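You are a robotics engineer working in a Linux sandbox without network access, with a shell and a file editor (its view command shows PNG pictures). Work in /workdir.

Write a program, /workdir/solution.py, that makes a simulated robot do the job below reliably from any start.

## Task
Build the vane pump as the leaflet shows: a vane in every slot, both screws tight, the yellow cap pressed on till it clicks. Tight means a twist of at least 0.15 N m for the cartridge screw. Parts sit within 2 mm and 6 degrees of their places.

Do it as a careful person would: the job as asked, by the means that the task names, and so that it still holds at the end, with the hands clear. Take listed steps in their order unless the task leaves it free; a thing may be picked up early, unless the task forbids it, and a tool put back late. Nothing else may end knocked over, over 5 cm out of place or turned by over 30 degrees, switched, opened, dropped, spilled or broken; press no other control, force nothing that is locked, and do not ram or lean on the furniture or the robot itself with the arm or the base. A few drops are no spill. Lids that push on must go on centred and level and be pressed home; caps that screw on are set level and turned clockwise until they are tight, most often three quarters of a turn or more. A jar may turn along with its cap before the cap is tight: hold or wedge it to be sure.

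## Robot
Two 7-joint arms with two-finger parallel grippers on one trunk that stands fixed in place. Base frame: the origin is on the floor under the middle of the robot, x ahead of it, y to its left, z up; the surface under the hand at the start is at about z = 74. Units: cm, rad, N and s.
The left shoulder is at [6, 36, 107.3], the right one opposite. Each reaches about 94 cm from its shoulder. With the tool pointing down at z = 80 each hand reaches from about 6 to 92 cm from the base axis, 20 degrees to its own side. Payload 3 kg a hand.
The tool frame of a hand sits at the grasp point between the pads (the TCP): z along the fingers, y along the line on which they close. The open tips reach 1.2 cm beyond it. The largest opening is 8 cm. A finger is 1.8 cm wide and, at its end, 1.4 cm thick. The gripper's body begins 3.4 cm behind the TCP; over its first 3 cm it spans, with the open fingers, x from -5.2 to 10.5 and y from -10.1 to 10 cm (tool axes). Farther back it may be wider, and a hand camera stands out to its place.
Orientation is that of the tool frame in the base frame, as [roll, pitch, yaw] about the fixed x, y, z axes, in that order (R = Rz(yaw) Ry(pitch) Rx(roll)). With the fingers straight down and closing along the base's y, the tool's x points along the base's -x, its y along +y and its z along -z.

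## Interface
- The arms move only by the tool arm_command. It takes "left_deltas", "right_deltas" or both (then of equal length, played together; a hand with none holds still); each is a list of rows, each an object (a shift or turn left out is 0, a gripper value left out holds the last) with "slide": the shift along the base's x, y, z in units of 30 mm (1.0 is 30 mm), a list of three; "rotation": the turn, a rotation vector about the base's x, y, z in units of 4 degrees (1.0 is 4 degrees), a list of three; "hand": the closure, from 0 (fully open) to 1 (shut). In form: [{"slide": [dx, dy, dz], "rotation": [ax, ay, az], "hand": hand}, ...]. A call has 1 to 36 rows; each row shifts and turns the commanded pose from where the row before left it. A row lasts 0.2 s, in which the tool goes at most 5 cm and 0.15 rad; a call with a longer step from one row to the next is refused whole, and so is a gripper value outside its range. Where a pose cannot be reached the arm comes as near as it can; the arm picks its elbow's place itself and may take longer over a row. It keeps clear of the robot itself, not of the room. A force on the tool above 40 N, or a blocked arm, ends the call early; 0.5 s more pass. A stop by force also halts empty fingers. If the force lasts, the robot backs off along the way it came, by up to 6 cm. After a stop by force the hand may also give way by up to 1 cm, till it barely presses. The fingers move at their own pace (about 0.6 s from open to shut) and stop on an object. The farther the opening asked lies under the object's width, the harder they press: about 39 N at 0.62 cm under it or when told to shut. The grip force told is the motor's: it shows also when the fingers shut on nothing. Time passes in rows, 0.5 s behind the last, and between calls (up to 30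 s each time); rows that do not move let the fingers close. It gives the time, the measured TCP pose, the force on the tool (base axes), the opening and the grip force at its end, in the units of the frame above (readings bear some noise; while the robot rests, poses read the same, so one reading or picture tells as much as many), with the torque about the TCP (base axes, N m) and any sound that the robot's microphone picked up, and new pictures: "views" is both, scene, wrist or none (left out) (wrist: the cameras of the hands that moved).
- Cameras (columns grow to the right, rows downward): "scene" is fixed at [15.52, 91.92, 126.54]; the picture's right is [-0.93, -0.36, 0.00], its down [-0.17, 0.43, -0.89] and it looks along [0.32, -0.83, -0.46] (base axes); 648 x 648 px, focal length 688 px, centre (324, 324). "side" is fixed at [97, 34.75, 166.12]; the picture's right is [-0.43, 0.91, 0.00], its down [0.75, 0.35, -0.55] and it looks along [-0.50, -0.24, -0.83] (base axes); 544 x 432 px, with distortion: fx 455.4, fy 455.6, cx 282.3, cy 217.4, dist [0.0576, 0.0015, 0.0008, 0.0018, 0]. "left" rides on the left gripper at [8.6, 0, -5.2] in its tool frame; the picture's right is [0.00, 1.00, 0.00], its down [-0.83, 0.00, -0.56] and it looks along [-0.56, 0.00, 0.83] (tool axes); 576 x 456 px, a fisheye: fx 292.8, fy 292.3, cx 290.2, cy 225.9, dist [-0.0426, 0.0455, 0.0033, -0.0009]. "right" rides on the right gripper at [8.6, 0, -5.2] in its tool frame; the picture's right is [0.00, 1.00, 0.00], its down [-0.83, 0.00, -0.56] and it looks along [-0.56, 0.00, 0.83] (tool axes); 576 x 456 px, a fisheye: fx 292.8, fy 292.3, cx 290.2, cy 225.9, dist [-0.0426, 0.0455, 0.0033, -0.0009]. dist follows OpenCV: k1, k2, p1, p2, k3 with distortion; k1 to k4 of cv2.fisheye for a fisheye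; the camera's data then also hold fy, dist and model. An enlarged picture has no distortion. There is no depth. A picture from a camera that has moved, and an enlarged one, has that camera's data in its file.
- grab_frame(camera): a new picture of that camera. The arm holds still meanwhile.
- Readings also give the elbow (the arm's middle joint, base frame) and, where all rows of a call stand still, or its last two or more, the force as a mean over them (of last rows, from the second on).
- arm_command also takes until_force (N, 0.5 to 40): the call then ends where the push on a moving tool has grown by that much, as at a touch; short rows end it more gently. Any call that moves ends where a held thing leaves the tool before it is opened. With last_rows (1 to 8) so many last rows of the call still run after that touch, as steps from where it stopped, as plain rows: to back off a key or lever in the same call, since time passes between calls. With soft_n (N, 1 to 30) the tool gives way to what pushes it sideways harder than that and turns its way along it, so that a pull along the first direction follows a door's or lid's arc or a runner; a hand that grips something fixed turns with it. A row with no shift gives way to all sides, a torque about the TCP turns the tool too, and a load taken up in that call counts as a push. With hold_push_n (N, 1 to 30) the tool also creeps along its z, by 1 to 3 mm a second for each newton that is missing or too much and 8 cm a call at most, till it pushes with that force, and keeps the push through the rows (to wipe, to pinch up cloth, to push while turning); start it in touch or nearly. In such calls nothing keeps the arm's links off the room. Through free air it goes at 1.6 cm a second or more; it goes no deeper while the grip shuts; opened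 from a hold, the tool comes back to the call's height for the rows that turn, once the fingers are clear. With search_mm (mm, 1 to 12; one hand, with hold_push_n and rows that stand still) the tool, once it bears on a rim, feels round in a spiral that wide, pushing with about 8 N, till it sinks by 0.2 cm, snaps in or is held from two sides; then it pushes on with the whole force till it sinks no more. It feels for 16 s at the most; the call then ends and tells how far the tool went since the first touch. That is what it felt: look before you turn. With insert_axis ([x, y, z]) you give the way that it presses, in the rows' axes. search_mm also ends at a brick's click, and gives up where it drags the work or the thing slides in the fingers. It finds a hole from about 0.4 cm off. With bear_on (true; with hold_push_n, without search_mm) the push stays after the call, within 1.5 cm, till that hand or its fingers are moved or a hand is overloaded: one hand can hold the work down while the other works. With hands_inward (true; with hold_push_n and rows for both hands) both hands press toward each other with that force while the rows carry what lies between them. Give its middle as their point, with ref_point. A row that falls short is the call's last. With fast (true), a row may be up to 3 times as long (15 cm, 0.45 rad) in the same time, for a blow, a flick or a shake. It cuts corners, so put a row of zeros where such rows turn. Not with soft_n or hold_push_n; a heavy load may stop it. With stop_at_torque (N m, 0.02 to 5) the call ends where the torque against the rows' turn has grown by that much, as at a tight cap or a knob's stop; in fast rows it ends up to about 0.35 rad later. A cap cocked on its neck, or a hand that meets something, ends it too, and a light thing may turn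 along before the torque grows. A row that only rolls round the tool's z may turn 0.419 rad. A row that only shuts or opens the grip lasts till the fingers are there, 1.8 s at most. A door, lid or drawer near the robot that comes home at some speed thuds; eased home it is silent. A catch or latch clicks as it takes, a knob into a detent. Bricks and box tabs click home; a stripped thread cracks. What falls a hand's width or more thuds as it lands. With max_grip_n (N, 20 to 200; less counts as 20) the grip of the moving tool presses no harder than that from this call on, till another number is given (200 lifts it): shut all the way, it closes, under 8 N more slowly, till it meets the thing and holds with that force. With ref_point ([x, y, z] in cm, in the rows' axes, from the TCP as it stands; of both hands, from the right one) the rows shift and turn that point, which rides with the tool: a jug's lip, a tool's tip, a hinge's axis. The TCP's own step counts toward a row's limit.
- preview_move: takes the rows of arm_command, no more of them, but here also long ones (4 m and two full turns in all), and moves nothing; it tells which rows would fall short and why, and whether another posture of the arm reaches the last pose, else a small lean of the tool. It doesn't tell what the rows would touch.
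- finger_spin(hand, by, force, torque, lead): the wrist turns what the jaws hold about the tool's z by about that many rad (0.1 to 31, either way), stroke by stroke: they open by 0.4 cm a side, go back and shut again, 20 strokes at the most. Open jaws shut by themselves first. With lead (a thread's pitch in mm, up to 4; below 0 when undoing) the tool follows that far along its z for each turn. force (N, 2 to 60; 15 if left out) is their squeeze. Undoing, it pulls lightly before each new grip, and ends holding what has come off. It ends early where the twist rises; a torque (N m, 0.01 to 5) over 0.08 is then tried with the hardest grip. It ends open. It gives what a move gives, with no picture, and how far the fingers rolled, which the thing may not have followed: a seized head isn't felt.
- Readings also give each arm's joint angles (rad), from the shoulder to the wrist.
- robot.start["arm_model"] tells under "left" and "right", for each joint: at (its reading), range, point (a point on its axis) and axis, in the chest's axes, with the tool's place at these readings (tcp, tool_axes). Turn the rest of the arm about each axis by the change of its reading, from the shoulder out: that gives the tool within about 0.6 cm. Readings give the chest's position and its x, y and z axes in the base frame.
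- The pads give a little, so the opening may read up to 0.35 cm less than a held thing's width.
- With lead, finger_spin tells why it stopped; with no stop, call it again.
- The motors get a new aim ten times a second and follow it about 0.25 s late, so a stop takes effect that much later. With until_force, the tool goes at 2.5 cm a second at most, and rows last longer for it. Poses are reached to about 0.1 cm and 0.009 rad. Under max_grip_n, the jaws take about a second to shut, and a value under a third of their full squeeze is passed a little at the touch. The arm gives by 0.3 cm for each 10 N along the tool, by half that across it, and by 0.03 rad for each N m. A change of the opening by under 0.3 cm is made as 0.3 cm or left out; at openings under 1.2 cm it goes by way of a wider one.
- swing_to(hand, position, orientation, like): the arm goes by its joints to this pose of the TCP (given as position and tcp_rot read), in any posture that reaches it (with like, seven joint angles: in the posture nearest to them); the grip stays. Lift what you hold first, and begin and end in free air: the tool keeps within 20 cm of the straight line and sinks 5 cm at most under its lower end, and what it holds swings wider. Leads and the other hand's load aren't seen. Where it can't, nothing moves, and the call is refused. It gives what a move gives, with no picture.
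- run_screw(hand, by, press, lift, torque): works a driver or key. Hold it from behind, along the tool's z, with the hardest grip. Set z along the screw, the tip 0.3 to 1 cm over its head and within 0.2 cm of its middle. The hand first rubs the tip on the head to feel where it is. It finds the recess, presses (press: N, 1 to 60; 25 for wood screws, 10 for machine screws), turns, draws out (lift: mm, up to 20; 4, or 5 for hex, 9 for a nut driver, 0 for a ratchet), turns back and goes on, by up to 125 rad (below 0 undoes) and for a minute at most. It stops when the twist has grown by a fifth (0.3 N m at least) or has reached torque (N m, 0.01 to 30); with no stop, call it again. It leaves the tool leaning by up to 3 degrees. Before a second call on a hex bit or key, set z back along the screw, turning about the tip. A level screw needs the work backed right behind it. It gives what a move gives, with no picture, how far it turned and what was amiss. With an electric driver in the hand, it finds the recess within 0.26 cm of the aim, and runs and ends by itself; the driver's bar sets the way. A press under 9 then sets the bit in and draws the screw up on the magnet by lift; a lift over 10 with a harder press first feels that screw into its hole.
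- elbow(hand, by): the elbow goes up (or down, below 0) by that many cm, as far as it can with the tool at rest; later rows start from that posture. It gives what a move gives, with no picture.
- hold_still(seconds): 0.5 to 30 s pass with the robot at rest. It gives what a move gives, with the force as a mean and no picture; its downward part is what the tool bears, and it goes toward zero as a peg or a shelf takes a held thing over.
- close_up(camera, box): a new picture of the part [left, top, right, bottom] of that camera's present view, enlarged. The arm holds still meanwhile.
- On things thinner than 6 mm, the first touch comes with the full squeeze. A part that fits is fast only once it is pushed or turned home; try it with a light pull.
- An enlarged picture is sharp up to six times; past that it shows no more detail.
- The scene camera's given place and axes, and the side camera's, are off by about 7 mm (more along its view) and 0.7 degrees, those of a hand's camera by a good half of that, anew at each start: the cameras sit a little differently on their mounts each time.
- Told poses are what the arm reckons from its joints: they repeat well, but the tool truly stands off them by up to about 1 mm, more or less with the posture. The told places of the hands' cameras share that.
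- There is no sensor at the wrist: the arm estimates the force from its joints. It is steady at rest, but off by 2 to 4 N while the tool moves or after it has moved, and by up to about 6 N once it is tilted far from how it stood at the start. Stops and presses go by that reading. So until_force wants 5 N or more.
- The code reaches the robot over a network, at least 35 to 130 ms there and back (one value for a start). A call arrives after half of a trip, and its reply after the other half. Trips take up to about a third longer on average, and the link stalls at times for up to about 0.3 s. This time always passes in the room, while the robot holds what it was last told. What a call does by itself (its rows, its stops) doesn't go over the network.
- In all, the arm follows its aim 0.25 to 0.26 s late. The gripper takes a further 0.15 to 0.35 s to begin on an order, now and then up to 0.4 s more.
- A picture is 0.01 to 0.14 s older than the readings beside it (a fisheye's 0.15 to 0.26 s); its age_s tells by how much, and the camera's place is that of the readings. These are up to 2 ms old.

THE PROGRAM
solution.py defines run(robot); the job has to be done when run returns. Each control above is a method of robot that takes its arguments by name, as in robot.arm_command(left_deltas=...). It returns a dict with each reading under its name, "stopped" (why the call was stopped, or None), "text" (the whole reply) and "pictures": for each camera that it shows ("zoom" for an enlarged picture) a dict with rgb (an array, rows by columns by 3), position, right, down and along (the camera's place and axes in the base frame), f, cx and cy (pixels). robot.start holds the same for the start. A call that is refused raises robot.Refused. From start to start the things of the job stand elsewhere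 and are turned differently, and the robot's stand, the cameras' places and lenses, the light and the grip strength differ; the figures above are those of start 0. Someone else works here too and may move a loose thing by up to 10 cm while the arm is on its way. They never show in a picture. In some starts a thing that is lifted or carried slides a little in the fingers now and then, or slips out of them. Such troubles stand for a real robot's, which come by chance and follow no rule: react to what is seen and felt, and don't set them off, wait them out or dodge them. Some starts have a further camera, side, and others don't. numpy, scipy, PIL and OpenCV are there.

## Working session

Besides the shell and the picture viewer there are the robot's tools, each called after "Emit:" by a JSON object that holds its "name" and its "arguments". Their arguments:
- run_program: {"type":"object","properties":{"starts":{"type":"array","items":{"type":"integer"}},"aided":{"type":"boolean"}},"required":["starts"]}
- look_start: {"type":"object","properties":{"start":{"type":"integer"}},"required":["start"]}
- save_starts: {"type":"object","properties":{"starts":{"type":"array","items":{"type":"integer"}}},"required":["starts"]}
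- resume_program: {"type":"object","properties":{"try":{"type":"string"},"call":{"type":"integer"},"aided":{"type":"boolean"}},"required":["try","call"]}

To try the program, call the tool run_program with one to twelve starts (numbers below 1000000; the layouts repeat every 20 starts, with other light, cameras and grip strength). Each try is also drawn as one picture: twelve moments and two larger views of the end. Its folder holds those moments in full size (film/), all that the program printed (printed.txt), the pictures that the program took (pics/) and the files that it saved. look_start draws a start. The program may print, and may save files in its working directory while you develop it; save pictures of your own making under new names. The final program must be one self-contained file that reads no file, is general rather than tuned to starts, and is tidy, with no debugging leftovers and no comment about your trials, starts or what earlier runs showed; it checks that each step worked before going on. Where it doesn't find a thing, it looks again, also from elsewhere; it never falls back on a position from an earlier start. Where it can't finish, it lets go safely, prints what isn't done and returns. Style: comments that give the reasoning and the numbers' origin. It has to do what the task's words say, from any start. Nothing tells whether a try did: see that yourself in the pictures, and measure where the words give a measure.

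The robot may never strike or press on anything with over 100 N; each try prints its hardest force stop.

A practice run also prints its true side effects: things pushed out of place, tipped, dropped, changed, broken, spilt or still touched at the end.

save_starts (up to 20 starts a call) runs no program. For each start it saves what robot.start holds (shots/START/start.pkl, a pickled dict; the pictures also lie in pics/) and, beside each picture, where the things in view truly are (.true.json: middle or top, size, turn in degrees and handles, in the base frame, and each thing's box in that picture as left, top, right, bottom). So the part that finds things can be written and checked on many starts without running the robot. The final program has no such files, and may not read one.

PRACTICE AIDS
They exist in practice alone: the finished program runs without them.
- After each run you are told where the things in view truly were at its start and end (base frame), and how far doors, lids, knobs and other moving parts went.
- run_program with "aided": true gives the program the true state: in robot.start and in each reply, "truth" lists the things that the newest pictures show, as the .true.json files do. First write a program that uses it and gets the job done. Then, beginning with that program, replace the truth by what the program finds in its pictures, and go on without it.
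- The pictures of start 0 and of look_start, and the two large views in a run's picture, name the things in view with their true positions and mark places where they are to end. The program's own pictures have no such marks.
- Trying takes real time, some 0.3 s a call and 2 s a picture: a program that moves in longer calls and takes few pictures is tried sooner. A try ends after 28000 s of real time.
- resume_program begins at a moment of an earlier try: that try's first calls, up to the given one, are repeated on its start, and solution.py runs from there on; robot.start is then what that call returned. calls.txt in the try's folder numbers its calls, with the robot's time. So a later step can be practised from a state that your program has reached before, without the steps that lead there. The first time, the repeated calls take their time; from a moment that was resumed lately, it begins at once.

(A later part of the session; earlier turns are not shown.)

```bash
cd /workdir && cat src/00_head.py src/20_shapes.py src/30_view.py; cat exp/vw.py; cat mk.py
```

```text
"""Builds the vane pump in the leaflet's order: two pins, ring, rotor, ten vanes, plate, bush,
two screws, which are then tightened with the key, and last the cap.

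All seeing is done with the hands' cameras. Wide pictures find the things by colour and outline;
enlarged ones give each part's pose by a fit of its edges. The parts fit within about a millimetre,
so each camera's mount is measured first, and the pump is measured again just before each part goes in.

One hand works at a time while the other waits aside. A step is: look at the part, take it, see how
it sits in the fingers, lower it by feel, let go, and see that it shows in its seat. A check that
fails raises Trouble. The step then begins anew from what the cameras show: a part that was moved
or has fallen is looked for, stood up if need be, and taken again.

Units are cm, rad and N, in the robot's base frame.
"""
from collections import namedtuple
from functools import lru_cache
from itertools import product

import cv2
import numpy as np
from scipy.optimize import differential_evolution, least_squares
from scipy.spatial.transform import Rotation

PI = np.pi
TABLE = 74.0                      # height of the bench top, from the task
UP = np.array([0.0, 0.0, 1.0])


# ---------------------------------------------------------------- the parts' shapes
# Sizes are in cm, measured on enlarged pictures of the parts. A part's frame has its origin in
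# the middle of its foot, z up and x along the long axis of the pump's flange. An edge is a row
# of points, each with its direction. Rims are given where the top face meets the chamfer.

def arc(radius, z, count, centre=(0, 0), start=0.0, end=2 * PI):
    a = start + (np.arange(count) + 0.5) / count * (end - start)
    return np.stack([centre[0] + radius * np.cos(a), centre[1] + radius * np.sin(a), z + 0 * a,
                     -np.sin(a), np.cos(a), 0 * a], axis=1)


def line(a, b, count):
    a, b = np.array(a, float), np.array(b, float)
    t = (np.arange(count)[:, None] + 0.8) / (count + 0.6)
    return np.hstack([a + t * (b - a), np.tile((b - a) / np.linalg.norm(b - a), (count, 1))])


def placed(edges, pose):
    return np.hstack([pose.out(edges[:, :3]), edges[:, 3:] @ pose.R.T])


class Shape:
    """What a camera sees of a part: fixed edges, and the outlines of its round pieces.

    rounds are cylinders (radius, z0, z1) about z; boxes are (hx, hy, z0, z1). Both hide
    what lies behind them. period is the turn about z after which the part looks the same.
    """

    def __init__(self, edges=(), rounds=(), boxes=(), outlined=False, period=0.0):
        self.edges, self.rounds, self.boxes = list(edges), rounds, boxes
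        self.outlined, self.period = outlined, period

    def contains(self, points):
        r, z = np.hypot(points[..., 0], points[..., 1]), points[..., 2]
        inside = np.zeros(z.shape, bool)
        for radius, z0, z1 in self.rounds:
            inside |= (r < radius - 0.02) & (z > z0 + 0.02) & (z < z1 - 0.02)
        for hx, hy, z0, z1 in self.boxes:
            inside |= ((abs(points[..., 0]) < hx - 0.01) & (abs(points[..., 1]) < hy - 0.01)
                       & (z > z0) & (z < z1 - 0.01))
        return inside

    def seen(self, view, pose):
        """The edges that this view shows of the part at `pose`, in the part's frame."""
        eye = pose.into(view.camera().p)
        edges = list(self.edges)
        for radius, z0, z1 in self.rounds if self.outlined else ():
            side, away = np.arctan2(eye[1], eye[0]), np.hypot(eye[0], eye[1])
            if away > 1.5 * radius:
                for a in side + np.arccos(radius / away) * np.array([-1, 1]):
                    foot = radius * heading(a)
                    edges.append(line(foot + z0 * UP, foot + z1 * UP, int(2 + 5 * (z1 - z0))))
        edges = np.vstack(edges)
        rays = eye - edges[:, :3]
        rays /= np.linalg.norm(rays, axis=1, keepdims=True)
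        track = edges[:, None, :3] + rays[:, None] * np.geomspace(0.1, 9, 40)[:, None]
        hidden = self.contains(track) | view.in_fingers(pose.out(track))
        return edges[~hidden.any(axis=1) & view.shows(pose.out(edges[:, :3]))]


BOLT_CIRCLE = 3.6
PIN_ANGLES, SCREW_ANGLES = (66, 246), (114, 294)      # the leaflet's pins go in the wider holes
FACE = 3.6                                            # the body's top face over its foot
THICK = 2.2                                           # height of ring, rotor, vanes and plate
DISC = 0.78                                           # the plate's disc, round its hub
PIN_LONG, BUSH_TALL, CAP_TALL = 3.8, 2.0, 1.2
SHANK, HEAD = 4.0, 0.8                                # M8 x 40 socket screws


def bolt_holes(z, pin_radius, screw_radius):
    return [arc(radius, z, 12, polar(BOLT_CIRCLE, a))
            for radius, angles in ((pin_radius, PIN_ANGLES), (screw_radius, SCREW_ANGLES))
            for a in angles]


def ports(z, inner, outer, half, angles):
    edges = []
    for a in angles:
        edges += [arc(r, z, 5, (0, 0), *np.radians([a - half, a + half])) for r in (inner, outer)]
        edges += [line(polar(inner, b, z), polar(outer, b, z), 2) for b in (a - half, a + half)]
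    return edges


def rotor_slots(z):
    one = np.vstack([line((1.345, y, z), (2.6, y, z), 4) for y in (-0.304, 0.304)]
                    + [line((1.345, -0.3, z), (1.345, 0.3, z), 2), arc(2.625, z, 4, (0, 0), 0.15, 0.48)])
    return [placed(one, standing((0, 0, 0), k * PI / 5)) for k in range(10)]


def rotor_bore(z):
    return ([arc(0.92, z, 10, (0, 0), a - 0.8, a + 0.8) for a in (0, PI)]
            + [line((-0.55, y, z), (0.55, y, z), 10) for y in (-0.72, 0.72)])


def ring_top(z):
    oval = arc(1, z, 48) * [3.245, 2.868, 1, 3.245, 2.868, 1]
    return [arc(4.355, z, 48), oval] + bolt_holes(z, 0.503, 0.503)


def rectangle(hx, hy, z, counts):
    return ([line((-hx, y, z), (hx, y, z), counts[0]) for y in (-hy, hy)]
            + [line((x, -hy, z), (x, hy, z), counts[1]) for x in (-hx, hx)])


def handle():
    """The key's T-handle: a box of 7.6 x 1.6 x 2 cm with 4 mm chamfers, 8 cm over its tip."""
    edges = rectangle(3.4, 0.4, 10, (14, 3)) + rectangle(3.4, 0.4, 8, (14, 3))
    corners = [(3.4, 0.8), (3.8, 0.4), (3.8, -0.4), (3.4, -0.8)]
    corners += [(-x, -y) for x, y in corners]
    for a, b in zip(corners, corners[1:] + corners[:1]):
        edges += [line((*a, z), (*b, z), int(2 + 1.8 * apart(a, b))) for z in (8.4, 9.6)]
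        edges.append(line((*a, 8.4), (*a, 9.6), 3))
    return edges


SHAFT = [(0.87, FACE, 5.7), (0.5, 5.7, 7.8)]          # with two flats up to 5.7, then round
SHAFT_TOP = arc(0.444, 7.8, 12)
BODY = Shape([arc(4.45, FACE, 48), SHAFT_TOP] + bolt_holes(FACE, 0.48, 0.42)
             + ports(FACE, 2.115, 2.6, 16.8, (45, 135, 225, 315)), SHAFT, period=PI)
RING = Shape(ring_top(THICK), period=PI)
ROTOR = Shape(rotor_slots(THICK) + rotor_bore(THICK), period=PI)
PLATE = Shape([arc(4.39, DISC, 48), arc(1.72, THICK, 24), arc(1.013, THICK, 20)]
              + bolt_holes(DISC, 0.479, 0.479), [(1.75, DISC, THICK)], period=PI)
BUSH_TOP = Shape([arc(1.27, BUSH_TALL, 32), arc(0.635, BUSH_TALL, 20)])
BUSH = Shape(BUSH_TOP.edges + [arc(1.3, BUSH_TALL - 0.25, 16), arc(0.87, 0, 24), arc(0.6, 0, 16)],
             [(0.88, 0, BUSH_TALL - 0.25), (1.3, BUSH_TALL - 0.25, BUSH_TALL)], outlined=True)
CAP = Shape([arc(2.14, CAP_TALL - 0.08, 40), arc(2.14, 0, 40), arc(1.95, 0, 40)],
            [(2.14, 0, CAP_TALL - 0.08)], outlined=True)
PIN = Shape([arc(0.28, PIN_LONG, 12), arc(0.4, PIN_LONG - 0.12, 12), arc(0.4, 0.12, 12), arc(0.28, 0, 12)],
            [(0.4, 0.12, PIN_LONG - 0.12)], outlined=True)
PIN_IN_HOLE = Shape([arc(0.28, PIN_LONG, 16), arc(0.4, PIN_LONG - 0.12, 16)],
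                    [(0.4, 1.9, PIN_LONG - 0.12)], outlined=True)
VANE_TOP = rectangle(0.56, 0.15, THICK, (8, 6)) + rectangle(0.6, 0.2, THICK - 0.05, (8, 6))
VANE_IN_RACK = Shape(VANE_TOP, boxes=[(0.6, 0.2, 0, THICK - 0.05)], period=PI)
VANE = Shape(VANE_TOP + rectangle(0.6, 0.2, 0.05, (8, 8))
             + [line((x, y, 0), (x, y, THICK), 8) for x in (-0.57, 0.57) for y in (-0.2, 0.2)],
             boxes=[(0.56, 0.2, 0.05, THICK - 0.05)], period=PI)
SCREW = Shape([arc(0.62, SHANK + HEAD, 20), arc(0.65, SHANK, 20), arc(0.25, 0, 10)],
              [(0.38, 0.3, SHANK), (0.65, SHANK, SHANK + HEAD)], outlined=True)
SCREW_HEAD = Shape(SCREW.edges[:2], SCREW.rounds[1:], outlined=True)
HANDLE = [(3.4, 0.4, 8.02, 9.98), (3.4, 0.79, 8.4, 9.6), (3.6, 0.6, 8.3, 9.7), (3.79, 0.4, 8.4, 9.6)]
KEY_IN_HOLE = Shape(handle(), boxes=HANDLE, period=PI)
KEY = Shape(handle() + [arc(0.3, 0, 12), arc(0.65, 6.95, 16)], [(0.32, 0, 6.85), (0.65, 6.95, 8)], HANDLE,
            outlined=True, period=PI)

# The pump as it looks from above at its stages, in the body's frame.
PUMP_WITH_RING = Shape(ring_top(FACE + THICK) + [SHAFT_TOP], SHAFT, period=PI)
PUMP_WITH_ROTOR = Shape(rotor_slots(FACE + THICK) + [SHAFT_TOP], SHAFT, period=PI)
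DECK = FACE + THICK + DISC                            # the plate's disc, on which the screws bear
PUMP_WITH_PLATE = Shape([arc(4.39, DECK, 48), arc(1.72, FACE + 2 * THICK, 24)] + bolt_holes(DECK, 0.479, 0.479),
                        [(1.75, DECK, FACE + 2 * THICK)], period=PI)
PUMP_CLOSED = Shape([arc(4.39, DECK, 48)] + bolt_holes(DECK, 0.479, 0.479)[:2], [(2.14, DECK, 8.7)], period=PI)


# ---------------------------------------------------------------- seeing

# Where a hand's camera nominally sits, in tool axes (from the task). Its true mount is off by a
# few mm and is measured at each start: six numbers, a shift and a turn.
CAMERA = Pose([8.6, 0, -5.2], turn([0, -np.arcsin(0.5624), 0]) @ about_z(PI / 2))
TIP = 1.2                         # the fingers reach this far beyond the TCP


def pixels(lens, rays):
    """Where rays (camera axes) fall in a picture, be it a fisheye's or an enlarged one."""
    if lens.get("model") == "fisheye":
        r = np.hypot(rays[..., 0], rays[..., 1]) + 1e-9
        t = np.minimum(np.arctan2(r, rays[..., 2]), 1.3)
        scale = t * np.polyval([*lens["dist"][::-1], 1], t * t) / r
    else:
        scale = 1 / np.maximum(rays[..., 2], 1e-3)
    focal = [lens["f"], lens.get("fy", lens["f"])]
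    return rays[..., :2] * scale[..., None] * focal + [lens["cx"] - 0.5, lens["cy"] - 0.5]


def ramp(x, low, high):
    return np.clip((x - low) / (high - low), 0, 1)


def colours(rgb):
    """How far each pixel is of each colour, 0 to 1. Log ratios of the channels, less those of the
    green bench in the same picture, don't depend on the light, the shade or the camera's cast."""
    log = np.log(cv2.GaussianBlur(rgb.astype(np.float32), (0, 0), 0.8) + 8)
    green, blue = log[..., 1] - log[..., 0], log[..., 2] - log[..., 1]
    sample = (green > 0.14) & (blue < 0.15) & (rgb[..., 1] > 50)
    if sample.any():
        green, blue = green - np.median(green[sample]), blue - np.median(blue[sample])
    around = np.log(cv2.medianBlur(np.ascontiguousarray(rgb[..., 1]), 41) + 8.0, dtype=np.float32)
    bluish, reddish = ramp(blue, 0.2, 0.35), ramp(-green, 0.45, 0.6)
    dark = ramp(around - log.max(axis=2), 0.45, 0.85) * (1 - bluish)
    yellowish, fiery = ramp(-blue, 0.1, 0.22), ramp(-green, 0.8, 0.9)
    pale = ramp(-green, 0.08, 0.15)
    return {"bench": (1 - pale) * (1 - yellowish) * (1 - ramp(blue, 0.08, 0.16)) * (1 - dark),
            "grey": np.maximum(pale * (1 - yellowish) * (1 - reddish) * (1 - bluish), dark),
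            "warm": yellowish * (1 - fiery), "orange": yellowish * fiery,
            "red": reddish * (1 - yellowish), "blue": bluish, "dark": dark}


class View:
    """A picture of a hand's camera, with the tool's pose at that moment."""

    def __init__(self, picture, tool, mount, opening):
        self.lens, self.tool, self.mount, self.opening = picture, tool, mount, opening
        self.rgb = picture["rgb"]
        # The square root evens out the grain between dark and bright parts.
        self.tone = cv2.GaussianBlur(np.sqrt(self.rgb.astype(np.float32) + 4), (0, 0), 1.0)
        self.colours = colours(self.rgb)
        # What is neither bench, rack nor pump body. Bare steel mirrors their colours in places.
        self.stuff = 1 - self.colours["bench"] - self.colours["blue"] - self.colours["red"]

    def camera(self):
        return self.tool * Pose(CAMERA.p + self.mount[:3], turn(self.mount[3:]) @ CAMERA.R)

    def project(self, points):
        return pixels(self.lens, self.camera().into(points))

    def shows(self, points):
        uv = self.project(points)
        return ((uv > 4) & (uv < np.array(self.rgb.shape[1::-1]) - 5)).all(axis=-1)

    def sample(self, image, points):
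        uv = self.project(points).astype(np.float32)
        return cv2.remap(image, uv[..., 0], uv[..., 1], cv2.INTER_LINEAR, borderMode=cv2.BORDER_REPLICATE)

    def in_fingers(self, points):
        x, y, z = np.moveaxis(self.tool.into(points), -1, 0)
        out = abs(y) - self.opening / 2
        flare = np.maximum(-z - 0.5, 0)
        return (abs(x) < 1.05) & (z < TIP + 0.1) & (out > 0.02) & (out < 1.5 + flare)

    def pixels_per_cm(self, point):
        return self.lens["f"] / np.linalg.norm(point - self.camera().p)


def flat_grid(centre, half, step):
    """Points of a level square; the first index runs along x, the second along y."""
    a = np.arange(-round(half / step), round(half / step) + 1) * step
    x, y = np.meshgrid(a, a, indexing="ij")
    return np.asarray(centre) + np.stack([x, y, 0 * x], axis=-1)


def edge_field(view, grid):
    """Edges on a level plane as (cos, sin) of their doubled direction: bright on dark counts as
    dark on bright, since the metal's shade changes with the view. Strong edges saturate at 1."""
    image = view.sample(view.tone, grid)
    gx, gy = cv2.Scharr(image, -1, 0, 1) / 32, cv2.Scharr(image, -1, 1, 0) / 32
    field = np.dstack([(gy * gy - gx * gx).sum(axis=2), (-2 * gx * gy).sum(axis=2)])
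    field *= (view.shows(grid) / ((gx * gx + gy * gy).sum(axis=2) + 0.04))[..., None]
    return cv2.GaussianBlur(field.astype(np.float32), (0, 0), 1.0)


def search(view, shape, guess, span, turns=(0.0,), count=3):
    """The best few poses within `span` cm of the guess, over the given turns about the vertical.
    Edges alone would take a shadow and a highlight for a pin, so its colour counts as well."""
    eye = view.camera().p
    edges = shape.seen(view, guess)
    if len(edges) < 8:
        return []
    plane = np.median(guess.out(edges[:, :3])[:, 2])
    pivot = guess.out(np.mean([edge[:, 2].mean() for edge in shape.edges]) * UP)
    centre = eye + (pivot - eye) * (plane - eye[2]) / (pivot[2] - eye[2])

    def flatten(points):
        return (eye + (points - eye) * ((plane - eye[2]) / (points[:, 2:] - eye[2])) - centre)[:, :2]

    reach = 1.15 * np.linalg.norm(flatten(guess.out(edges[:, :3])), axis=1).max() + 0.4
    step = np.clip(reach / 70, 0.035, 0.08)
    half = int(reach / step)
    grid = flat_grid(centre, (half + int(span / step)) * step, step)
    field, found = np.dstack([edge_field(view, grid), view.sample(view.stuff, grid)]), []
    for angle in turns:
        pose = Pose(pivot + about_z(angle) @ (guess.p - pivot), about_z(angle) @ guess.R)
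        world = placed(shape.seen(view, pose) if angle else edges, pose)
        if len(world) < 8:
            continue
        at = flatten(world[:, :3])
        along = flatten(world[:, :3] + 0.01 * world[:, 3:]) - at
        doubled = 2 * np.arctan2(along[:, 1], along[:, 0])
        cell = np.clip(np.rint(at / step).astype(np.int32) + half, 0, 2 * half)
        lines, inside = np.zeros((2 * half + 1, 2 * half + 1, 2)), np.zeros((2 * half + 1, 2 * half + 1))
        np.add.at(lines, tuple(cell.T), np.stack([np.cos(doubled), np.sin(doubled)], axis=1))
        cv2.fillConvexPoly(inside, cv2.convexHull(cell[:, ::-1].copy()), 1)
        border = cv2.dilate(inside, np.ones((9, 9))) - inside
        template = np.dstack([lines / max(len(world), len(edges)), (inside / inside.sum() - border / border.sum()) / 2])
        score = cv2.matchTemplate(field, template.astype(np.float32), cv2.TM_CCORR)
        best = np.unravel_index(score.argmax(), score.shape)
        shift = (np.array(best) - len(score) // 2) * step
        found.append((score.max(), angle, Pose(pose.p + [*shift, 0], pose.R)))
    kept = []
    for score, angle, pose in sorted(found, key=lambda item: -item[0]):
        if len(kept) < count and all(abs(angle - other) > 0.2 for other, _ in kept):
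            kept.append((angle, pose))
    return [pose for _, pose in kept]


def nearest_edges(view, edges, window):
    """For each model point, the picture's edge across it within `window` pixels:
    its pixel, the direction across, and a weight that is 0 where there is none."""
    uv = view.project(edges[:, :3])
    along = view.project(edges[:, :3] + 0.01 * edges[:, 3:]) - uv
    along /= np.linalg.norm(along, axis=1, keepdims=True) + 1e-12
    across = along[:, ::-1] * [1, -1]
    steps = np.arange(-window - 1, window + 1.1, 0.5)
    profile = 0
    for aside in (-2, 0, 2):
        at = (uv[:, None] + steps[:, None] * across[:, None] + aside * along[:, None]).astype(np.float32)
        profile += cv2.remap(view.tone, at[..., 0], at[..., 1], cv2.INTER_LINEAR,
                             borderMode=cv2.BORDER_REPLICATE) / 3
    slope, steps = np.linalg.norm(profile[:, 2:] - profile[:, :-2], axis=2), steps[1:-1]
    peak = (slope[:, 1:-1] >= slope[:, :-2]) & (slope[:, 1:-1] > slope[:, 2:])
    merit = peak * np.minimum(slope[:, 1:-1], 0.6) * np.exp(-0.5 * (steps[1:-1] / (0.6 * window)) ** 2)
    rows, best = np.arange(len(uv)), merit.argmax(axis=1) + 1
    before, top, after = (slope[rows, best + k] for k in (-1, 0, 1))
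    offset = steps[best] + 0.25 * (before - after) / np.minimum(before - 2 * top + after, -1e-9)
    weight = (merit.max(axis=1) > 0) * (top > 0.15) * np.minimum(top / 0.6, 1)
    return uv + np.where(weight > 0, offset, 0)[:, None] * across, across, weight


def agreement(view, shape, pose):
    """The share of the shape's edges that the picture shows within 0.35 mm of their places."""
    edges = shape.seen(view, pose)
    if len(edges) < 8:
        return 0.0
    edges, scale = placed(edges, pose), view.pixels_per_cm(pose.p)
    at, across, weight = nearest_edges(view, edges, max(3, 0.1 * scale))
    miss = abs(((view.project(edges[:, :3]) - at) * across).sum(axis=1))
    return float(np.mean(np.minimum(2 * weight, 1) * (miss < max(1.0, 0.035 * scale))))


def refine(view, shape, pose, spread, axes=np.eye(3), windows=(0.14, 0.08, 0.04)):
    """Pull the shape onto the picture's edges. `spread` is how far it may be off: three shifts
    and three turns along `axes`, 0 for what is known."""
    spread, scale = np.array(spread, float), view.pixels_per_cm(pose.p)
    free, x = spread > 0, np.zeros(np.count_nonzero(spread))

    def moved(x):
        change = np.zeros(6)
        change[free] = x * spread[free]
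        return Pose(pose.p + axes @ change[:3], turn(axes @ change[3:]) @ pose.R)

    for window in windows:
        edges = shape.seen(view, moved(x))
        if len(edges) < 8:
            break
        window = max(2.0, window * scale)
        at, across, weight = nearest_edges(view, placed(edges, moved(x)), window)

        def misses(x):
            miss = ((view.project(moved(x).out(edges[:, :3])) - at) * across).sum(axis=1)
            return np.concatenate([miss * weight, x])

        x = least_squares(misses, x, loss="cauchy", f_scale=max(window / 4, 0.6), max_nfev=6).x
    return moved(x)


def locate(view, shape, guess, span, swing=None, rise=0.0):
    """The pose and agreement of a part within `span` of the guess, turned by up to `swing` from it
    (any way if left out). It is at the guess's height, or with `rise` about that much off it."""
    period = shape.period if abs(guess.R[2, 2]) > 0.9 else 2 * PI
    swing = period / 2 if swing is None else swing
    turns = np.arange(-int(swing / 0.05), int(swing / 0.05) + 1) * 0.05
    spread = [0.5, 0.5, rise, rise / 30, rise / 30, 0.2 if period else 0]
    windows = (0.25, 0.2, 0.14, 0.08, 0.04) if rise else (0.14, 0.08, 0.04)
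    poses = [refine(view, shape, pose, spread, windows=windows) for pose in search(view, shape, guess, span, turns)]
    return max([(pose, agreement(view, shape, pose)) for pose in poses] + [(guess, 0.0)], key=lambda item: item[1])


def height_of(view, shape, pose, heights):
    """Which of these heights over `pose` the part has, and its agreement there. Seen aslant, a
    small part that is higher looks like one that is nearer, so its place has to be known."""
    merits = [agreement(view, shape, refine(view, shape, pose.raised(height), [0.03, 0.03, 0, 0, 0, 0],
                                            windows=(0.06, 0.04))) for height in heights]
    smooth = np.convolve(np.pad(merits, 1, "edge"), [0.3, 0.4, 0.3], "valid")
    best = int(np.argmax(smooth - 0.1 * np.abs(heights)))
    return float(heights[best]), merits[best]


def fit_mount(views, shape, poses):
    """The camera mount under which all views of one part on the bench agree on its pose.
    Sets the mount that the views share; returns the part's pose and the least agreement."""
    mount = views[0].mount
    middle = np.mean([pose.p for pose in poses], axis=0)
    x = np.concatenate([mount, middle[:2], [poses[0].yaw]])
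    spread = np.array([0.4] * 3 + [0.008] * 3 + [9, 9, 9])         # the task's mounting errors
    for window in (3, 4, 3):
        seen = [shape.seen(view, pose) for view, pose in zip(views, poses)]
        found = [nearest_edges(view, placed(edges, pose), window)
                 for view, edges, pose in zip(views, seen, poses)]

        def misses(x):
            mount[:] = x[:6]
            pose = standing([x[6], x[7], TABLE], x[8])
            rows = [((view.project(pose.out(edges[:, :3])) - at) * across).sum(axis=1) * weight
                    for view, edges, (at, across, weight) in zip(views, seen, found)]
            return np.concatenate(rows + [x[:6] / spread[:6]])

        x = least_squares(misses, x, loss="soft_l1", x_scale=spread, max_nfev=20).x
        mount[:] = x[:6]
        pose = standing([x[6], x[7], TABLE], x[8])
        poses = [refine(view, shape, pose, [0.5, 0.5, 0, 0, 0, 0.2]) for view in views]
    return pose, max(apart(pose.p, other.p) for other in poses)
import sys,pickle,glob,time,os
for f in sorted(glob.glob('/workdir/src/[0-9]*.py')): exec(compile(open(f).read(),f,'exec'))
np.set_printoptions(precision=3,suppress=True,linewidth=170)
MR=np.array([-.407,.08,.285,.0048,.0011,.0037])
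def V(e,m=None):
    v=View(e['pic'],Pose(*e['pose']),e.get('mount',np.zeros(6)) if m is None else m,e.get('open',8)); v.tag=e['tag']; v.h=e['h']; v.e=e; return v
def load(run): return pickle.load(open(f'/workdir/runs/{run}/log.pkl','rb'))
def show(ims,cols,f='/workdir/m1.png',size=None):
    if size: ims=[cv2.resize(i,(size,size*i.shape[0]//i.shape[1]),interpolation=cv2.INTER_AREA) for i in ims]
    h=max(i.shape[0] for i in ims);w=max(i.shape[1] for i in ims)
    M=np.zeros((h*((len(ims)+cols-1)//cols),w*cols,3),np.uint8)
    for k,i in enumerate(ims): M[k//cols*h:k//cols*h+i.shape[0],k%cols*w:k%cols*w+i.shape[1]]=i if i.ndim==3 else i[...,None]
    cv2.imwrite(f,M[...,::-1])
def draw(v,shape=None,pose=None,txt='',gam=.75,im=None,col=(0,255,0)):
    if im is None: im=(255*(v.rgb/255.)**gam).astype(np.uint8)
    if shape is not None:
        for u in v.project(pose.out(shape.seen(v,pose)[:,:3])): cv2.circle(im,(int(u[0]*16),int(u[1]*16)),20,col,-1,cv2.LINE_AA,4)
    cv2.putText(im,txt,(5,24),0,.8,(255,255,0),2)
    return im
def load(run):
    L=pickle.load(open(f'/workdir/runs/{run}/log.pkl','rb'))
    F=sorted((f for f in glob.glob(f"/workdir/runs/{run}/pics/*.png") if int(os.path.basename(f).split('_')[0])>0),key=lambda f:int(os.path.basename(f).split('_')[0]))
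    if L and 'rgb' not in L[0]['pic']:
        if len(F)!=len(L): print('pictures',len(F),'log',len(L))
        for e,f in zip(L[::-1],F[::-1]): e['file']=f
    return L
_V=V
def V(e,m=None):
    if 'rgb' not in e['pic']: e=dict(e,pic=dict(e['pic'],rgb=cv2.imread(e['file'])[...,::-1].copy()))
    return _V(e,m)
#!/usr/bin/env python3
"mk.py [-r RUN STEP] [-e exp/file.py] [-l LAST] | --final : builds solution.py"
import sys,glob,pickle,base64,zlib
a=sys.argv[1:]; s=''.join(open(f).read() for f in sorted(glob.glob('/workdir/src/[0-9]*.py')))
if '--final' not in a:
    s+=open('/workdir/exp/dev.py').read()
    if '-r' in a:
        i=a.index('-r'); b=pickle.load(open(f'/workdir/runs/{a[i+1]}/states.pkl','rb'))[int(a[i+2])]
        s+=f'RESUME={base64.b64encode(b)!r}\n'; print('resume try',a[i+1],'call',pickle.loads(zlib.decompress(b))['call'])
    if '-l' in a: s+=f"LAST={a[a.index('-l')+1]}\n"
    if '-e' in a: s+=open(a[a.index('-e')+1]).read()
compile(s,'solution.py','exec'); open('/workdir/solution.py','w').write(s)
```

```bash
cd /workdir && cat src/70_bench.py src/75_hunt.py
```

```text
# ---------------------------------------------------------------- the bench and the two arms over it

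HIGH = TABLE + 39                 # over everything on the bench, the leaflet too
VANE_PLACES = [(x, 0, 0.5) for x in 4.2 * np.arange(-2, 3)]          # feet, in a rack's frame
PIN_PLACES = [(x, 0, 0.6) for x in 4.4 * np.arange(-1.5, 2)]
PIN_RACK_TOP, HOLDER_TOP = 2.35, 3.6
STOCK = {"body": 1, "rack": 3, "key": 1, "plate": 1, "ring": 1, "rotor": 1, "cap": 1, "bush": 1, "screw": 2}
GOOD = 0.45                       # a true fit agrees by 0.55 to 1, a false one of a large part by under 0.3

# What a hand holds: `held` is the part's pose in the tool's frame.
Load = namedtuple("Load", "arm part held width")


class Bench:
    """What stands where, and moves that keep clear of it."""

    def __init__(self, robot):
        self.readings = dict(robot.start)
        self.arms = [Arm(robot, self.readings, side) for side in ("left", "right")]
        self.postures = [(arm.aim, arm.read("joint angles")) for arm in self.arms]
        self.pump, self.fitted = None, []         # the body's pose; (name, pose in its frame) of what is on it
        self.parts, self.load = [], None
        self.racks, self.leaflet, self.holder = [], None, None
        self.edge, self.area = None, None

    # -------- obstacles

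    def rack_posts(self):
        posts = []
        for index, rack in enumerate(self.racks):
            half, radius, top = (8.6, 1.05, 1.7) if index else (7.0, 1.4, PIN_RACK_TOP)
            rows = [(x, radius, top) for x in np.linspace(-half, half, 25)]
            rows += [(side * (half + 1.9), 0.9, 0.7) for side in (-1, 1)]             # lugs with bolts
            posts += [(*rack.out([x, 0, 0])[:2], radius, TABLE + top) for x, radius, top in rows]
        return posts

    def flange_posts(self):
        rows = [(0, 4.9)]
        rows += [(side * x, radius) for side in (-1, 1) for x, radius in ((2.2, 3.9), (4.2, 2.8), (6.1, 1.8))]
        return [(*self.pump.out([x, 0, 0])[:2], radius, TABLE + 1.5) for x, radius in rows] if self.pump else []

    def other_posts(self, without=None):
        posts = [post for part in self.parts if part is not without for post in part.posts()]
        if self.pump:
            posts += [(*self.pump.p[:2], radius, TABLE + top) for radius, _, top in [(4.5, 0, FACE)] + SHAFT]
            posts += [post for name, seat in self.fitted for post in Part(name, self.pump * seat).posts()]
        if self.holder:
            posts.append((*self.holder.p[:2], 2.6, TABLE + HOLDER_TOP))
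        if self.leaflet:
            board = block((1, LEAFLET_DEEP), (-LEAFLET_WIDE / 2 + 0.5, LEAFLET_WIDE / 2 - 0.5), (0, 0), (10, 22, 1))
            posts += [(*self.leaflet.out(p)[:2], 1.4, TABLE + p[0] / LEAFLET_DEEP * LEAFLET_TALL + 0.5) for p in board]
        return posts

    def posts(self, without=None):
        """Everything on the bench as upright cylinders (x, y, radius, top)."""
        back = [(self.edge + BACK + 8, y, 8, HIGH - 4) for y in range(-96, 97, 4)]
        return np.array(self.rack_posts() + self.flange_posts() + self.other_posts(without) + back)

    # -------- moving

    def carried(self, arm):
        """Points on what this hand holds, in tool axes."""
        holds = self.load and self.load.arm is arm
        return self.load.held.out(self.load.part.outline()) if holds else np.zeros((0, 3))

    def first_free(self, arm, tools):
        """The first of these poses that the arm reaches and has room in, or None."""
        posts, opening = self.posts(), arm.read("opening")
        return next((tool for tool in tools if arm.reaches(tool) and room_for(posts, tool, opening) > 0.5), None)

    def park(self, arm):
        goal = Pose([32, 62 * arm.sign, HIGH - 2], tool_axes(0.7 * arm.sign))
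        if np.linalg.norm(arm.aim.p - goal.p) > 2:
            arm.move(Pose(at_height(arm.aim.p, HIGH - 2), arm.aim.R))
            arm.move(goal)

    def unwind(self, arm):
        """Bring an arm whose elbow has got into a corner back to the posture that it began in."""
        pose, joints = self.postures[arm.sign < 0]
        arm.move(Pose(at_height(arm.aim.p, HIGH), arm.aim.R))
        arm.call("swing_to", hand=arm.side, position=at_height(pose.p, HIGH).tolist(),
                 orientation=Rotation.from_matrix(pose.R).as_euler("xyz").tolist(), like=list(joints))
        arm.aim = arm.pose()

    def travel(self, arm, goal, opening=None):
        """Go to the goal on the lowest level on which the hand and its load clear everything by 2 cm."""
        self.park(self.arms[arm.sign > 0])
        posts = self.posts()
        points = np.vstack([*hand_points(max(arm.read("opening"), opening or 0)), self.carried(arm)])

        def clear(pose):
            return min(clearance(posts, pose.out(points)), pose.out(points)[:, 2].min() - TABLE) > 2

        for last in (False, True):
            for z in np.append(np.arange(min(arm.aim.p[2], goal.p[2]), HIGH, 2.5), HIGH):
                ends = [pose.raised(max(z - pose.p[2], 0)) for pose in (arm.aim, goal)]
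                if all(map(clear, arm.track(*ends, 2.0))):
                    break
            if arm.move(*ends, goal, opening=opening):
                return
            if self.readings["stopped"]:
                raise Trouble(self.readings["stopped"])
            if last:
                arm.missed.append(goal)
                raise Trouble(f"the {arm.side} arm doesn't get where it is sent")
            self.unwind(arm)

    # -------- looking

    def survey(self, wider):
        """Wide pictures of the whole bench; the wider round also looks from other places."""
        places = [(48, 44, 0.3), (64, 44, 0.1), (64, 14, 0.1), (48, 14, 0.3)]
        if wider:
            places += [(38, 26, 0.3), (56, 0, 0.2), (70, 28, 0.1), (60, 58, 0.1), (38, 56, 0.3)]
        views = []
        for arm in self.arms:
            self.park(self.arms[arm.sign > 0])
            arm.move(Pose(at_height(arm.aim.p, HIGH), arm.aim.R))
            for x, y, tilt in places:
                arm.move(Pose([x, y * arm.sign, HIGH], tool_axes(0, tilt)))
                views.append(arm.look_round())
        return views

    def take_stock(self, views):
        """Note what the survey shows. Returns whether that is everything."""
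        bench, other = bench_map(views)
        self.leaflet = find_leaflet(bench, other)
        self.edge, self.area = work_area(bench)
        found = [spot for view in views for spot in spots(view, SPOTS) if on_map(self.area, spot.pose.p)]
        found = sort_out(found, STOCK)
        # The pins' rack is the short one: 16.4 cm against 19.
        self.racks = [spot.pose for spot in sorted(found, key=lambda spot: spot.length) if spot.kind == "rack"]
        self.parts = []
        for spot in found:
            if spot.kind == "body":
                self.pump = self.pump or spot.pose
            elif spot.kind == "key":
                self.holder = spot.pose.raised(RACKED["key"][1])
                self.parts.append(Part("key", self.holder, racked=True))
            elif spot.kind in KINDS:
                part = Part(spot.kind, spot.pose)
                part.pose = spot.pose * part.rests()[0]
                self.parts.append(part)
        return len(found) == sum(STOCK.values())

    def look_down(self, arm, point, radius, height=17.0, aslant=False):
        """An enlarged picture from nearly straight above, or aslant from a side with a free sight,
        as far as the arm can take that."""
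        posts, azimuth, poses = self.posts(), arm.azimuth(point), []
        height += self.carried(arm)[:, 2].max(initial=0)
        slants = [(0, 8), (0, 16), (0, 0)] if aslant else [(0.3, 0), (0, 0), (0, 8), (0, 16)]
        for lift, (tilt, back), turned in product((0, 6, 12), slants, (0, 0.7, -0.7, 1.4, -1.4, 2.1, -2.1)):
            R = tool_axes(azimuth + turned, tilt)
            eye = point + (height + lift) * UP - (1 + back + 10 * (0.3 - tilt)) * heading(azimuth + turned)
            pose = Pose(eye - R @ CAMERA.p, R)
            if arm.reaches(pose) and room_for(posts, pose, 8) > 1:
                if not aslant or clearance(posts, np.linspace(point, eye, 30)[5:]) > 0.8:
                    poses = [pose]
                    break
                poses.append(pose)
        if not poses:
            raise Trouble("there is no place to look from")
        self.travel(arm, poses[0])
        return arm.look(point, radius)

    def nearer_arm(self, point):
        return min(self.arms, key=lambda arm: apart(arm.shoulder, point))

    def calibrate(self, arm):
        """Measure the camera's mount: a known part has to come out in one place, seen from all sides,
        from far and from near. The body serves best; an arm that is far from it takes plate or ring."""
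        targets = [(BODY, self.pump, FACE, 0)]
        targets += [(part.shape, part.pose, THICK, 10) for part in self.parts if part.name in ("plate", "ring")]
        shape, pose, top, _ = min(targets, key=lambda t: max(apart(arm.shoulder, t[1].p), 60) + t[3])
        # Till the mount is known, the part may seem a centimetre higher or lower than it is.
        view = self.look_down(arm, pose.out(top * UP), 11)
        pose, merit = max((locate(view, shape, pose.raised(off), 6, rise=0.5) for off in (0, -0.5, 0.5, -1, 1)),
                          key=lambda fit: fit[1])
        views, poses = [], []
        point, azimuth = at_height(pose.p, TABLE + top), arm.azimuth(pose.p)
        for yaw, height, aside in ((0, 16, (4, 6, 0)), (1.5, 8, (0, 0, 0)), (0, 5.5, (0, 0, 0)),
                                   (-1.5, 8, (0, 0, 0)), (-2.4, 15, (2, -6, 0)), (-3.0, 7, (0, 0, 0))):
            yaw = azimuth + yaw * arm.sign
            place = point + height * UP + about_z(yaw) @ aside
            tool = self.first_free(arm, [Pose(place + lift * UP - shy * heading(azimuth), tool_axes(yaw))
                                         for shy in (0, 3, 6) for lift in (0, 3, 6)])
            if tool is not None and merit > 0.4:
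                self.travel(arm, tool)
                view = arm.look(point, 6.5)
                guesses = [standing(at_height(point, pose.p[2] + off), pose.yaw) for off in (0, -0.4, 0.4)]
                seen, agrees = max((locate(view, shape, guess, 2.2, 0.05, rise=0.5) for guess in guesses),
                                   key=lambda fit: fit[1])
                if agrees > 0.4:
                    pose = seen
                    views.append(view)
                    poses.append(seen)
        if len(views) < 4:
            raise Trouble("the part to measure the camera on wasn't seen")
        pose, scatter = fit_mount(views, shape, poses)
        if scatter > 0.3:
            arm.mount[:] = 0
            raise Trouble("the part to measure the camera on has moved")
        if shape is BODY:
            self.pump = pose

    def find_racked(self):
        """Measure each rack by what stands in it. A vane stands in every place of their two racks;
        of the pins' four holes two are empty, and the rack's blue tells a hole from a pin's top."""
        for index, rack in enumerate(self.racks):
            name, places, count = ("vane", VANE_PLACES, 5) if index else ("pin", PIN_PLACES, 2)
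            view, found = self.look_down(self.nearer_arm(rack.p), rack.out(3 * UP), 10, 20), []
            for place in places:
                part = Part(name, rack * Pose(place), racked=True)
                pose, merit = locate(view, part.shape, part.pose, 1.4, 0.05)
                blue = view.sample(view.colours["blue"], flat_grid(pose.out(part.length * UP), 0.1, 0.1)).mean()
                found.append((merit - blue, place, pose.p - part.pose.p))
            _, filled, shifts = zip(*sorted(found, key=lambda fit: -fit[0])[:count])
            self.racks[index] = Pose(rack.p + np.median(shifts, axis=0), rack.R)
            self.parts += [Part(name, self.racks[index] * Pose(place), True, "exactly") for place in filled]
        key = next(part for part in self.parts if part.name == "key")
        pose, merit = locate(self.look_down(self.nearer_arm(key.pose.p), key.middle(), 6.5), key.shape, key.pose, 2.2)
        if merit > GOOD:
            self.holder = key.pose = pose

    def prepare(self):
        self.pump = None
        views = self.survey(wider=False)
        if not self.take_stock(views):
            views += self.survey(wider=True)
            self.take_stock(views)
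        if self.pump is None or self.holder is None or len(self.racks) < 3:
            raise Trouble("the body, the key or a rack wasn't seen")
        for arm in self.arms[::-1]:
            if not arm.mount.any():
                self.calibrate(arm)
        self.take_stock(views)
        self.find_racked()


# ---------------------------------------------------------------- looking for a part that isn't where it was

FINE = 0.125                      # cm per cell; a vane on its edge is three cells wide
WARM = ("plate", "bush", "cap", "key")


def overlap(view, part):
    """How well the part's silhouette matches the loose stuff at and round it, 0 to 1."""
    inside = np.zeros(view.stuff.shape, np.uint8)
    for solid in part.kind.solids:
        cv2.fillConvexPoly(inside, cv2.convexHull(view.project(part.pose.out(corners(solid))).astype(np.int32)), 1)
    near = cv2.distanceTransform(1 - inside, cv2.DIST_L2, 3) < 0.4 * view.pixels_per_cm(part.pose.p)
    return float((view.stuff * inside).sum() / max((np.maximum(view.stuff, inside) * near).sum(), 1))


def cells(eye, grid, points):
    """The (column, row) of a level grid in which points show from the eye."""
    seen = eye + (points - eye) * (eye[2] - grid[0, 0, 2]) / np.maximum(eye[2] - points[:, 2:], 1)
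    return np.rint((seen - grid[0, 0])[:, 1::-1] / FINE).astype(np.int32)


def leant(pose, socket):
    """The key with its handle where `pose` has it and its shaft in the socket. A pin's hole has so much
    play that the handle may fall 1 cm aside; under a third of that is the two arms' disagreement."""
    middle = pose.out(9 * UP)
    axis = middle - socket.out(0.9 * UP) if 0.33 < apart(middle, socket.p) < 1.3 else UP
    R = turn(np.cross(pose.R[:, 2], axis / np.linalg.norm(axis))) @ pose.R
    return Pose(middle - 9 * R[:, 2], R)


def fit_disc(view, part, point):
    """The pose of a disc that leans near the point, with x along its level diameter; or None.
    Its rim gives place and lean; its holes then tell the true fit from others of the same outline."""
    shape, rim, poses = part.shape, Shape([arc(*DISCS[part.name], 48)]), []

    def best(shape, poses, count):
        poses = [refine(view, shape, pose, [0.5, 0.5, 1.5, 0.2, 0.2, 0.2], view.camera().R,
                        (0.3, 0.2, 0.14, 0.08, 0.04)) for pose in poses]
        # The level rims of the pump's own parts are of the same size.
        poses = [pose for pose in poses if 0.1 < pose.lean < 1.3 and len(rim.seen(view, pose)) > 36]
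        return sorted(poses, key=lambda pose: -agreement(view, shape, pose))[:count]

    for z, lean in product(np.arange(TABLE, TABLE + 9, 0.8), np.arange(0.15, 1.25, 0.12)):
        poses += search(view, rim, Pose(at_height(point, z), turn([0, lean, 0])), 4.5, np.arange(0, 2 * PI, 0.25), 2)
    poses = [max((pose * standing((0, 0, 0), angle) for angle in np.arange(0, PI, 0.06)),
                 key=lambda pose: agreement(view, shape, pose)) for pose in best(rim, best(rim, poses, 40), 20)]
    for pose in best(shape, best(shape, poses, 3), 1):
        if agreement(view, shape, pose) > 0.68:       # the outline and holes of another disc give up to 0.6
            return pose * standing((0, 0, 0), np.arctan2(-pose.R[2, 0], pose.R[2, 1]))
    return None


class Finder(Bench):

    def bolts(self):
        """The racks' bolts and the holes in the pump's flange, which look like a pin from above."""
        points = [rack.out([side * (10.35 if index else 9.1), 0, 0])
                  for index, rack in enumerate(self.racks) for side in (-1, 1)]
        points += [self.pump.out([side * 6.35, 0, 0]) for side in (-1, 1)]
        return [(x, y, 0.5, TABLE + 1) for x, y, _ in points]

    def covered(self, view, grid, part):
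        """Where on a level grid the known things other than the part show."""
        eye, mask = view.camera().p, np.zeros(grid.shape[:2], np.uint8)
        for x, y, radius, top in self.other_posts(part) + self.bolts():
            if top < eye[2] - 5:
                scale = (eye[2] - grid[0, 0, 2]) / (eye[2] - top)
                ends = cells(eye, grid, np.array([(x, y, grid[0, 0, 2]), (x, y, top)]))
                cv2.line(mask, *ends.tolist(), 1, int(2 * (radius * scale + 0.35) / FINE))
        return mask > 0

    def fit_key(self, views, key, point):
        """The key's pose however it leans: where its silhouette best covers its colours in all the pictures.
        The handle is fitted first, near the point in the first picture; then the shaft is swung round it."""
        grid, eyes = flat_grid(at_height(point, TABLE + 0.5), 18, FINE), [view.camera().p for view in views]
        pieces = [corners(solid) for solid in key.kind.solids[:2]] + [np.vstack(handle())[:, :3]]
        # The right colour counts 1 and a wrong one -1. Grey on other things says nothing, and a
        # warm tone little, as glare on the handle has it too.
        votes = []
        for view in views:
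            grey, warm, orange = (view.sample(view.colours[name], grid) for name in ("grey", "warm", "orange"))
            votes.append([np.minimum(2 * grey - 1, in_sight(view, grid) & ~self.covered(view, grid, key))]
                         + [view.shows(grid) * (2 * orange + 0.6 * warm - 1)] * 2)

        def posed(x):
            R = about_z(x[3]) @ turn([0, x[4], 0]) @ turn([x[5], 0, 0])
            sighted = eyes[0] + (point - eyes[0]) * (eyes[0][2] - x[2]) / (eyes[0] - point)[2]
            return Pose(sighted + [x[0], x[1], 0] - R @ key.centre, R)

        def misfit(x, chosen=(0, 1, 2)):
            pose = posed(x)
            total = 10 * abs(pose.p[2] - TABLE) * (0 in chosen)       # a shaft that doesn't show points down
            for eye, vote in zip(eyes, votes):
                painted = np.zeros(grid.shape[:2], np.uint8)
                for index in chosen:
                    cv2.fillConvexPoly(painted, cv2.convexHull(cells(eye, grid, pose.out(pieces[index]))), 1 + index)
                total -= sum(vote[index][painted == 1 + index].sum() for index in chosen)
            return total

        bounds = [(-1.5, 1.5), (-1.5, 1.5), (TABLE + 0.7, TABLE + 17), (0, PI), (-1.4, 1.4), (0, PI)]
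        x = differential_evolution(misfit, bounds, args=([2],), seed=0, polish=False).x
        x = min((np.append(x[:5], roll) for roll in np.arange(0, 2 * PI, 0.03)), key=misfit)
        play = np.array([0.4, 0.4, 0.8, 0.15, 0.3, 0.2])
        return posed(differential_evolution(misfit, np.c_[x - play, x + play], x0=x, seed=0, polish=False).x)

    def strays(self, view, part):
        """Poses (x along the longer side) of patches that are no known thing, and have about the
        part's size and colour. Nothing but the key is orange, so that shows on other things, too."""
        maps, eye = view.colours, view.camera().p
        grid = flat_grid(at_height(eye, TABLE + 0.5), min(34, 1.2 * (eye[2] - TABLE)), FINE)
        if part.name == "key":
            patches = view.sample(maps["orange"], grid) > 0.5
        else:
            patches = (view.sample(view.stuff, grid) > 0.5) & ~self.covered(view, grid, part)
        patches = (patches & on_map(self.area, grid)).astype(np.uint8)
        # Thin seams show where two colours meet. Patches cut by the picture's rim can't be judged.
        patches = cv2.morphologyEx(patches, cv2.MORPH_OPEN, np.ones((3, 3), np.uint8))
        unseen = ~in_sight(view, grid)
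        unseen[[0, -1]] = unseen[:, [0, -1]] = True
        count, labels, stats, _ = cv2.connectedComponentsWithStats(patches | unseen)
        areas = [cv2.contourArea(cv2.convexHull(rest.out(part.outline())[:, :2].astype(np.float32)))
                 for rest in part.rests()]
        warmth, found = view.sample(maps["warm"] + maps["orange"], grid), []
        for label in range(1, count):
            if max(0.25 * min(areas), 0.6) < stats[label, cv2.CC_STAT_AREA] * FINE ** 2 < 3 * max(areas):
                patch = labels == label
                if not unseen[patch].any() and (warmth[patch].mean() > 0.3) == (part.name in WARM):
                    axis = np.linalg.eigh(np.cov(grid[patch][:, :2].T))[1][:, 1]
                    found.append(standing(at_height(grid[patch].mean(axis=0), TABLE), np.arctan2(axis[1], axis[0])))
        return found

    def sockets(self, name):
        """Where parts of this name can stand in a rack. The key fits the pins' holes, too."""
        if name == "vane":
            return [rack * Pose(place) for rack in self.racks[1:] for place in VANE_PLACES]
        holes = [self.racks[0] * Pose(place) for place in PIN_PLACES]
        return {"pin": holes, "key": [self.holder] + holes}.get(name, [])

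    def floors(self, part, point, within):
        """The heights of what the part could rest on within that distance of a point."""
        loose = [post for other in self.parts if other is not part and not other.racked for post in other.posts()]
        fixed = [post for post in map(tuple, self.posts(without=part)) if post not in loose]
        heights = set()
        for place in [point] + [point + within * heading(angle) for angle in ROUND_ABOUT[::2]]:
            # A loose thing may have been moved, and a ring is hollow: the bench counts there, too.
            for posts in (fixed, fixed + loose):
                under = [top for x, y, radius, top in posts if radius > 0.9 and apart((x, y), place) < radius]
                heights.add(round(max(under, default=TABLE), 2))
        return np.array(sorted(heights))

    def is_twin(self, part, guess):
        """Whether the guess is another part of the same name. One that is sunk into the pump
        can pass for one that stands on it, up to 1.5 cm aside."""
        loose = [other.middle() for other in self.parts if other is not part and other.name == part.name]
        fitted = [self.pump.out(seat.p) for name, seat in self.fitted if name == part.name and guess.upright]
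        return (any(apart(point, guess.middle()) < 0.9 for point in loose)
                or any(apart(point, guess.middle()) < 1.5 for point in fitted))

    def inspect(self, part, point):
        """A close look for the part near this point, in each way that it can rest. What fits from
        above is checked aslant, which tells a hole from a top, and one height from another."""
        arm = self.nearer_arm(point)
        view = self.look_down(arm, point, part.size() + 2.5)
        guesses = [(Part(part.name, standing(at_height(point, floor), part.pose.yaw) * rest), 2.2)
                   for floor in self.floors(part, point, 2.2) for rest in part.rests()]
        guesses += [(Part(part.name, standing(socket.p, (part.pose if part.racked else socket).yaw), racked=True),
                     2.2 if part.name == "key" else 0.7)
                    for socket in self.sockets(part.name) if apart(socket.p, point) < 2.5]
        fits = []
        for guess, span in guesses:
            start = guess.pose
            guess.pose, merit = locate(view, guess.shape, start, span)
            if guess.shape is KEY_IN_HOLE:
                guess.pose, merit = locate(view, guess.shape, leant(guess.pose, start), 0.4, 0.05)
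            covers = overlap(view, guess)
            borne = guess.racked or np.min(abs(self.floors(part, guess.middle(), 0.5) - guess.bottom())) < 0.1
            if merit > GOOD and covers > 0.35 and borne and not self.is_twin(part, guess):
                if part.name == "cap":
                    # Upside down it has the same outline, and its mouth besides. On its rim it looks
                    # alike both ways round, and is taken to be as it was set down.
                    merit += 0.35 * (guess.pose.lean > 2.6)
                    if 1 < guess.pose.lean < 2 and guess.pose.R[:, 2] @ part.pose.R[:, 2] < 0:
                        guess.pose = guess.flipped()
                fits.append((merit + covers, guess))
        if fits:
            likeliest = max(fits, key=lambda fit: fit[0])[1]
            aslant, best = self.look_down(arm, likeliest.middle(), part.size() + 2, 14, aslant=True), 0
            for score, guess in fits:
                pose, merit = locate(aslant, guess.shape, guess.pose, 0.5, 0.05)
                shift = apart(pose.p, guess.pose.p)
                if merit > GOOD and shift < 0.4 and score + merit - shift > best:
                    best = score + merit - shift
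                    part.pose, part.racked, part.known = guess.pose, guess.racked, "exactly"
        return view

    def candidates(self, part, last, stage):
        """Where to look: where it was last, then at strays round that place, then at any on the bench.
        A part that has dropped back into its rack shows as no stray."""
        if stage == 0:
            return [last]
        if stage == 1:
            views = [self.look_down(self.nearer_arm(last), at_height(last, TABLE), 18, 26)]
        else:
            views = self.survey(wider=stage > 2)
        places = [pose.p + 0.5 * UP for view in views for pose in self.strays(view, part)]
        return sorted(places + [part.origin], key=lambda place: apart(place, last))

    def find_leaning(self, part, view, patch):
        """A part that shows as this patch but fits no resting pose leans on something."""
        if part.name == "key":
            arm, point = self.nearer_arm(patch.p), patch.out(0.5 * UP)
            asides = [side * 7 * heading(arm.azimuth(point) + PI / 2) for side in (-1, 1)]
            views = [view] + [self.look_down(arm, point + aside, 20, 26) for aside in asides]
            part.pose = self.fit_key(views, part, point)
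        elif part.name == "rotor":                # it may stand on its rim, where none of its edges shows
            poses = [patch * part.resting(turn([lean, 0, 0])) for lean in (0, PI / 2)]
            part.pose = max(poses, key=lambda pose: overlap(view, Part(part.name, pose)))
        else:
            part.pose = patch * part.rests()[part.name in ("pin", "vane", "bush")]       # these are likelier to lie
        part.racked, part.known = False, "roughly"

    def find_tilted(self, part, point):
        view = self.look_down(self.nearer_arm(point), at_height(point, TABLE + FACE), 8.5)
        pose = fit_disc(view, part, point)
        if pose:
            part.pose, part.known = pose, "roughly"
        return bool(pose)

    def find(self, part):
        last, checked, patches = part.middle(), [], []
        for stage in range(4):
            for point in self.candidates(part, last, stage):
                if len(checked) > 5 * stage:
                    break
                if part.failures_at(point) > 5 or any(apart(point, other) < 1.5 for other in checked):
                    continue
                checked.append(point)
                view = self.inspect(part, point)
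                if part.known:
                    if not part.upright and part.failures_at(point) > 2:
                        part.known = "roughly"
                    return
                patches += [(view, pose) for pose in self.strays(view, part)
                            if apart(pose.p, point) < 1 + part.size() / 2]
            # What lies wholly over the pump shows as no patch.
            if stage and part.name in DISCS and self.find_tilted(part, patches[-1][1].p if patches else self.pump.p):
                return
            if patches and (stage > 1 or part.name == "key"):
                return self.find_leaning(part, *patches[0])
        raise Trouble(f"the {part.name} is nowhere to be seen")

    def find_body(self, shape):
        """Find the pump anew by its red flange. Both ways round it looks alike; the nearer turn is taken."""
        view = self.look_down(self.nearer_arm(self.pump.p) if not self.load else self.load.arm, self.pump.p, 24, 28)
        top = np.median(shape.edges[0][:, 2]) * UP
        for place in [self.pump.p] + [spot.pose.p for spot in spots(view, ["body"])]:
            view = self.look_down(self.nearer_arm(place) if not self.load else self.load.arm, place + top, 9)
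            pose, merit = locate(view, shape, standing(place, self.pump.yaw), 5)
            if merit > GOOD:
                self.pump = pose
                return
        raise Trouble("the pump is nowhere to be seen")
```

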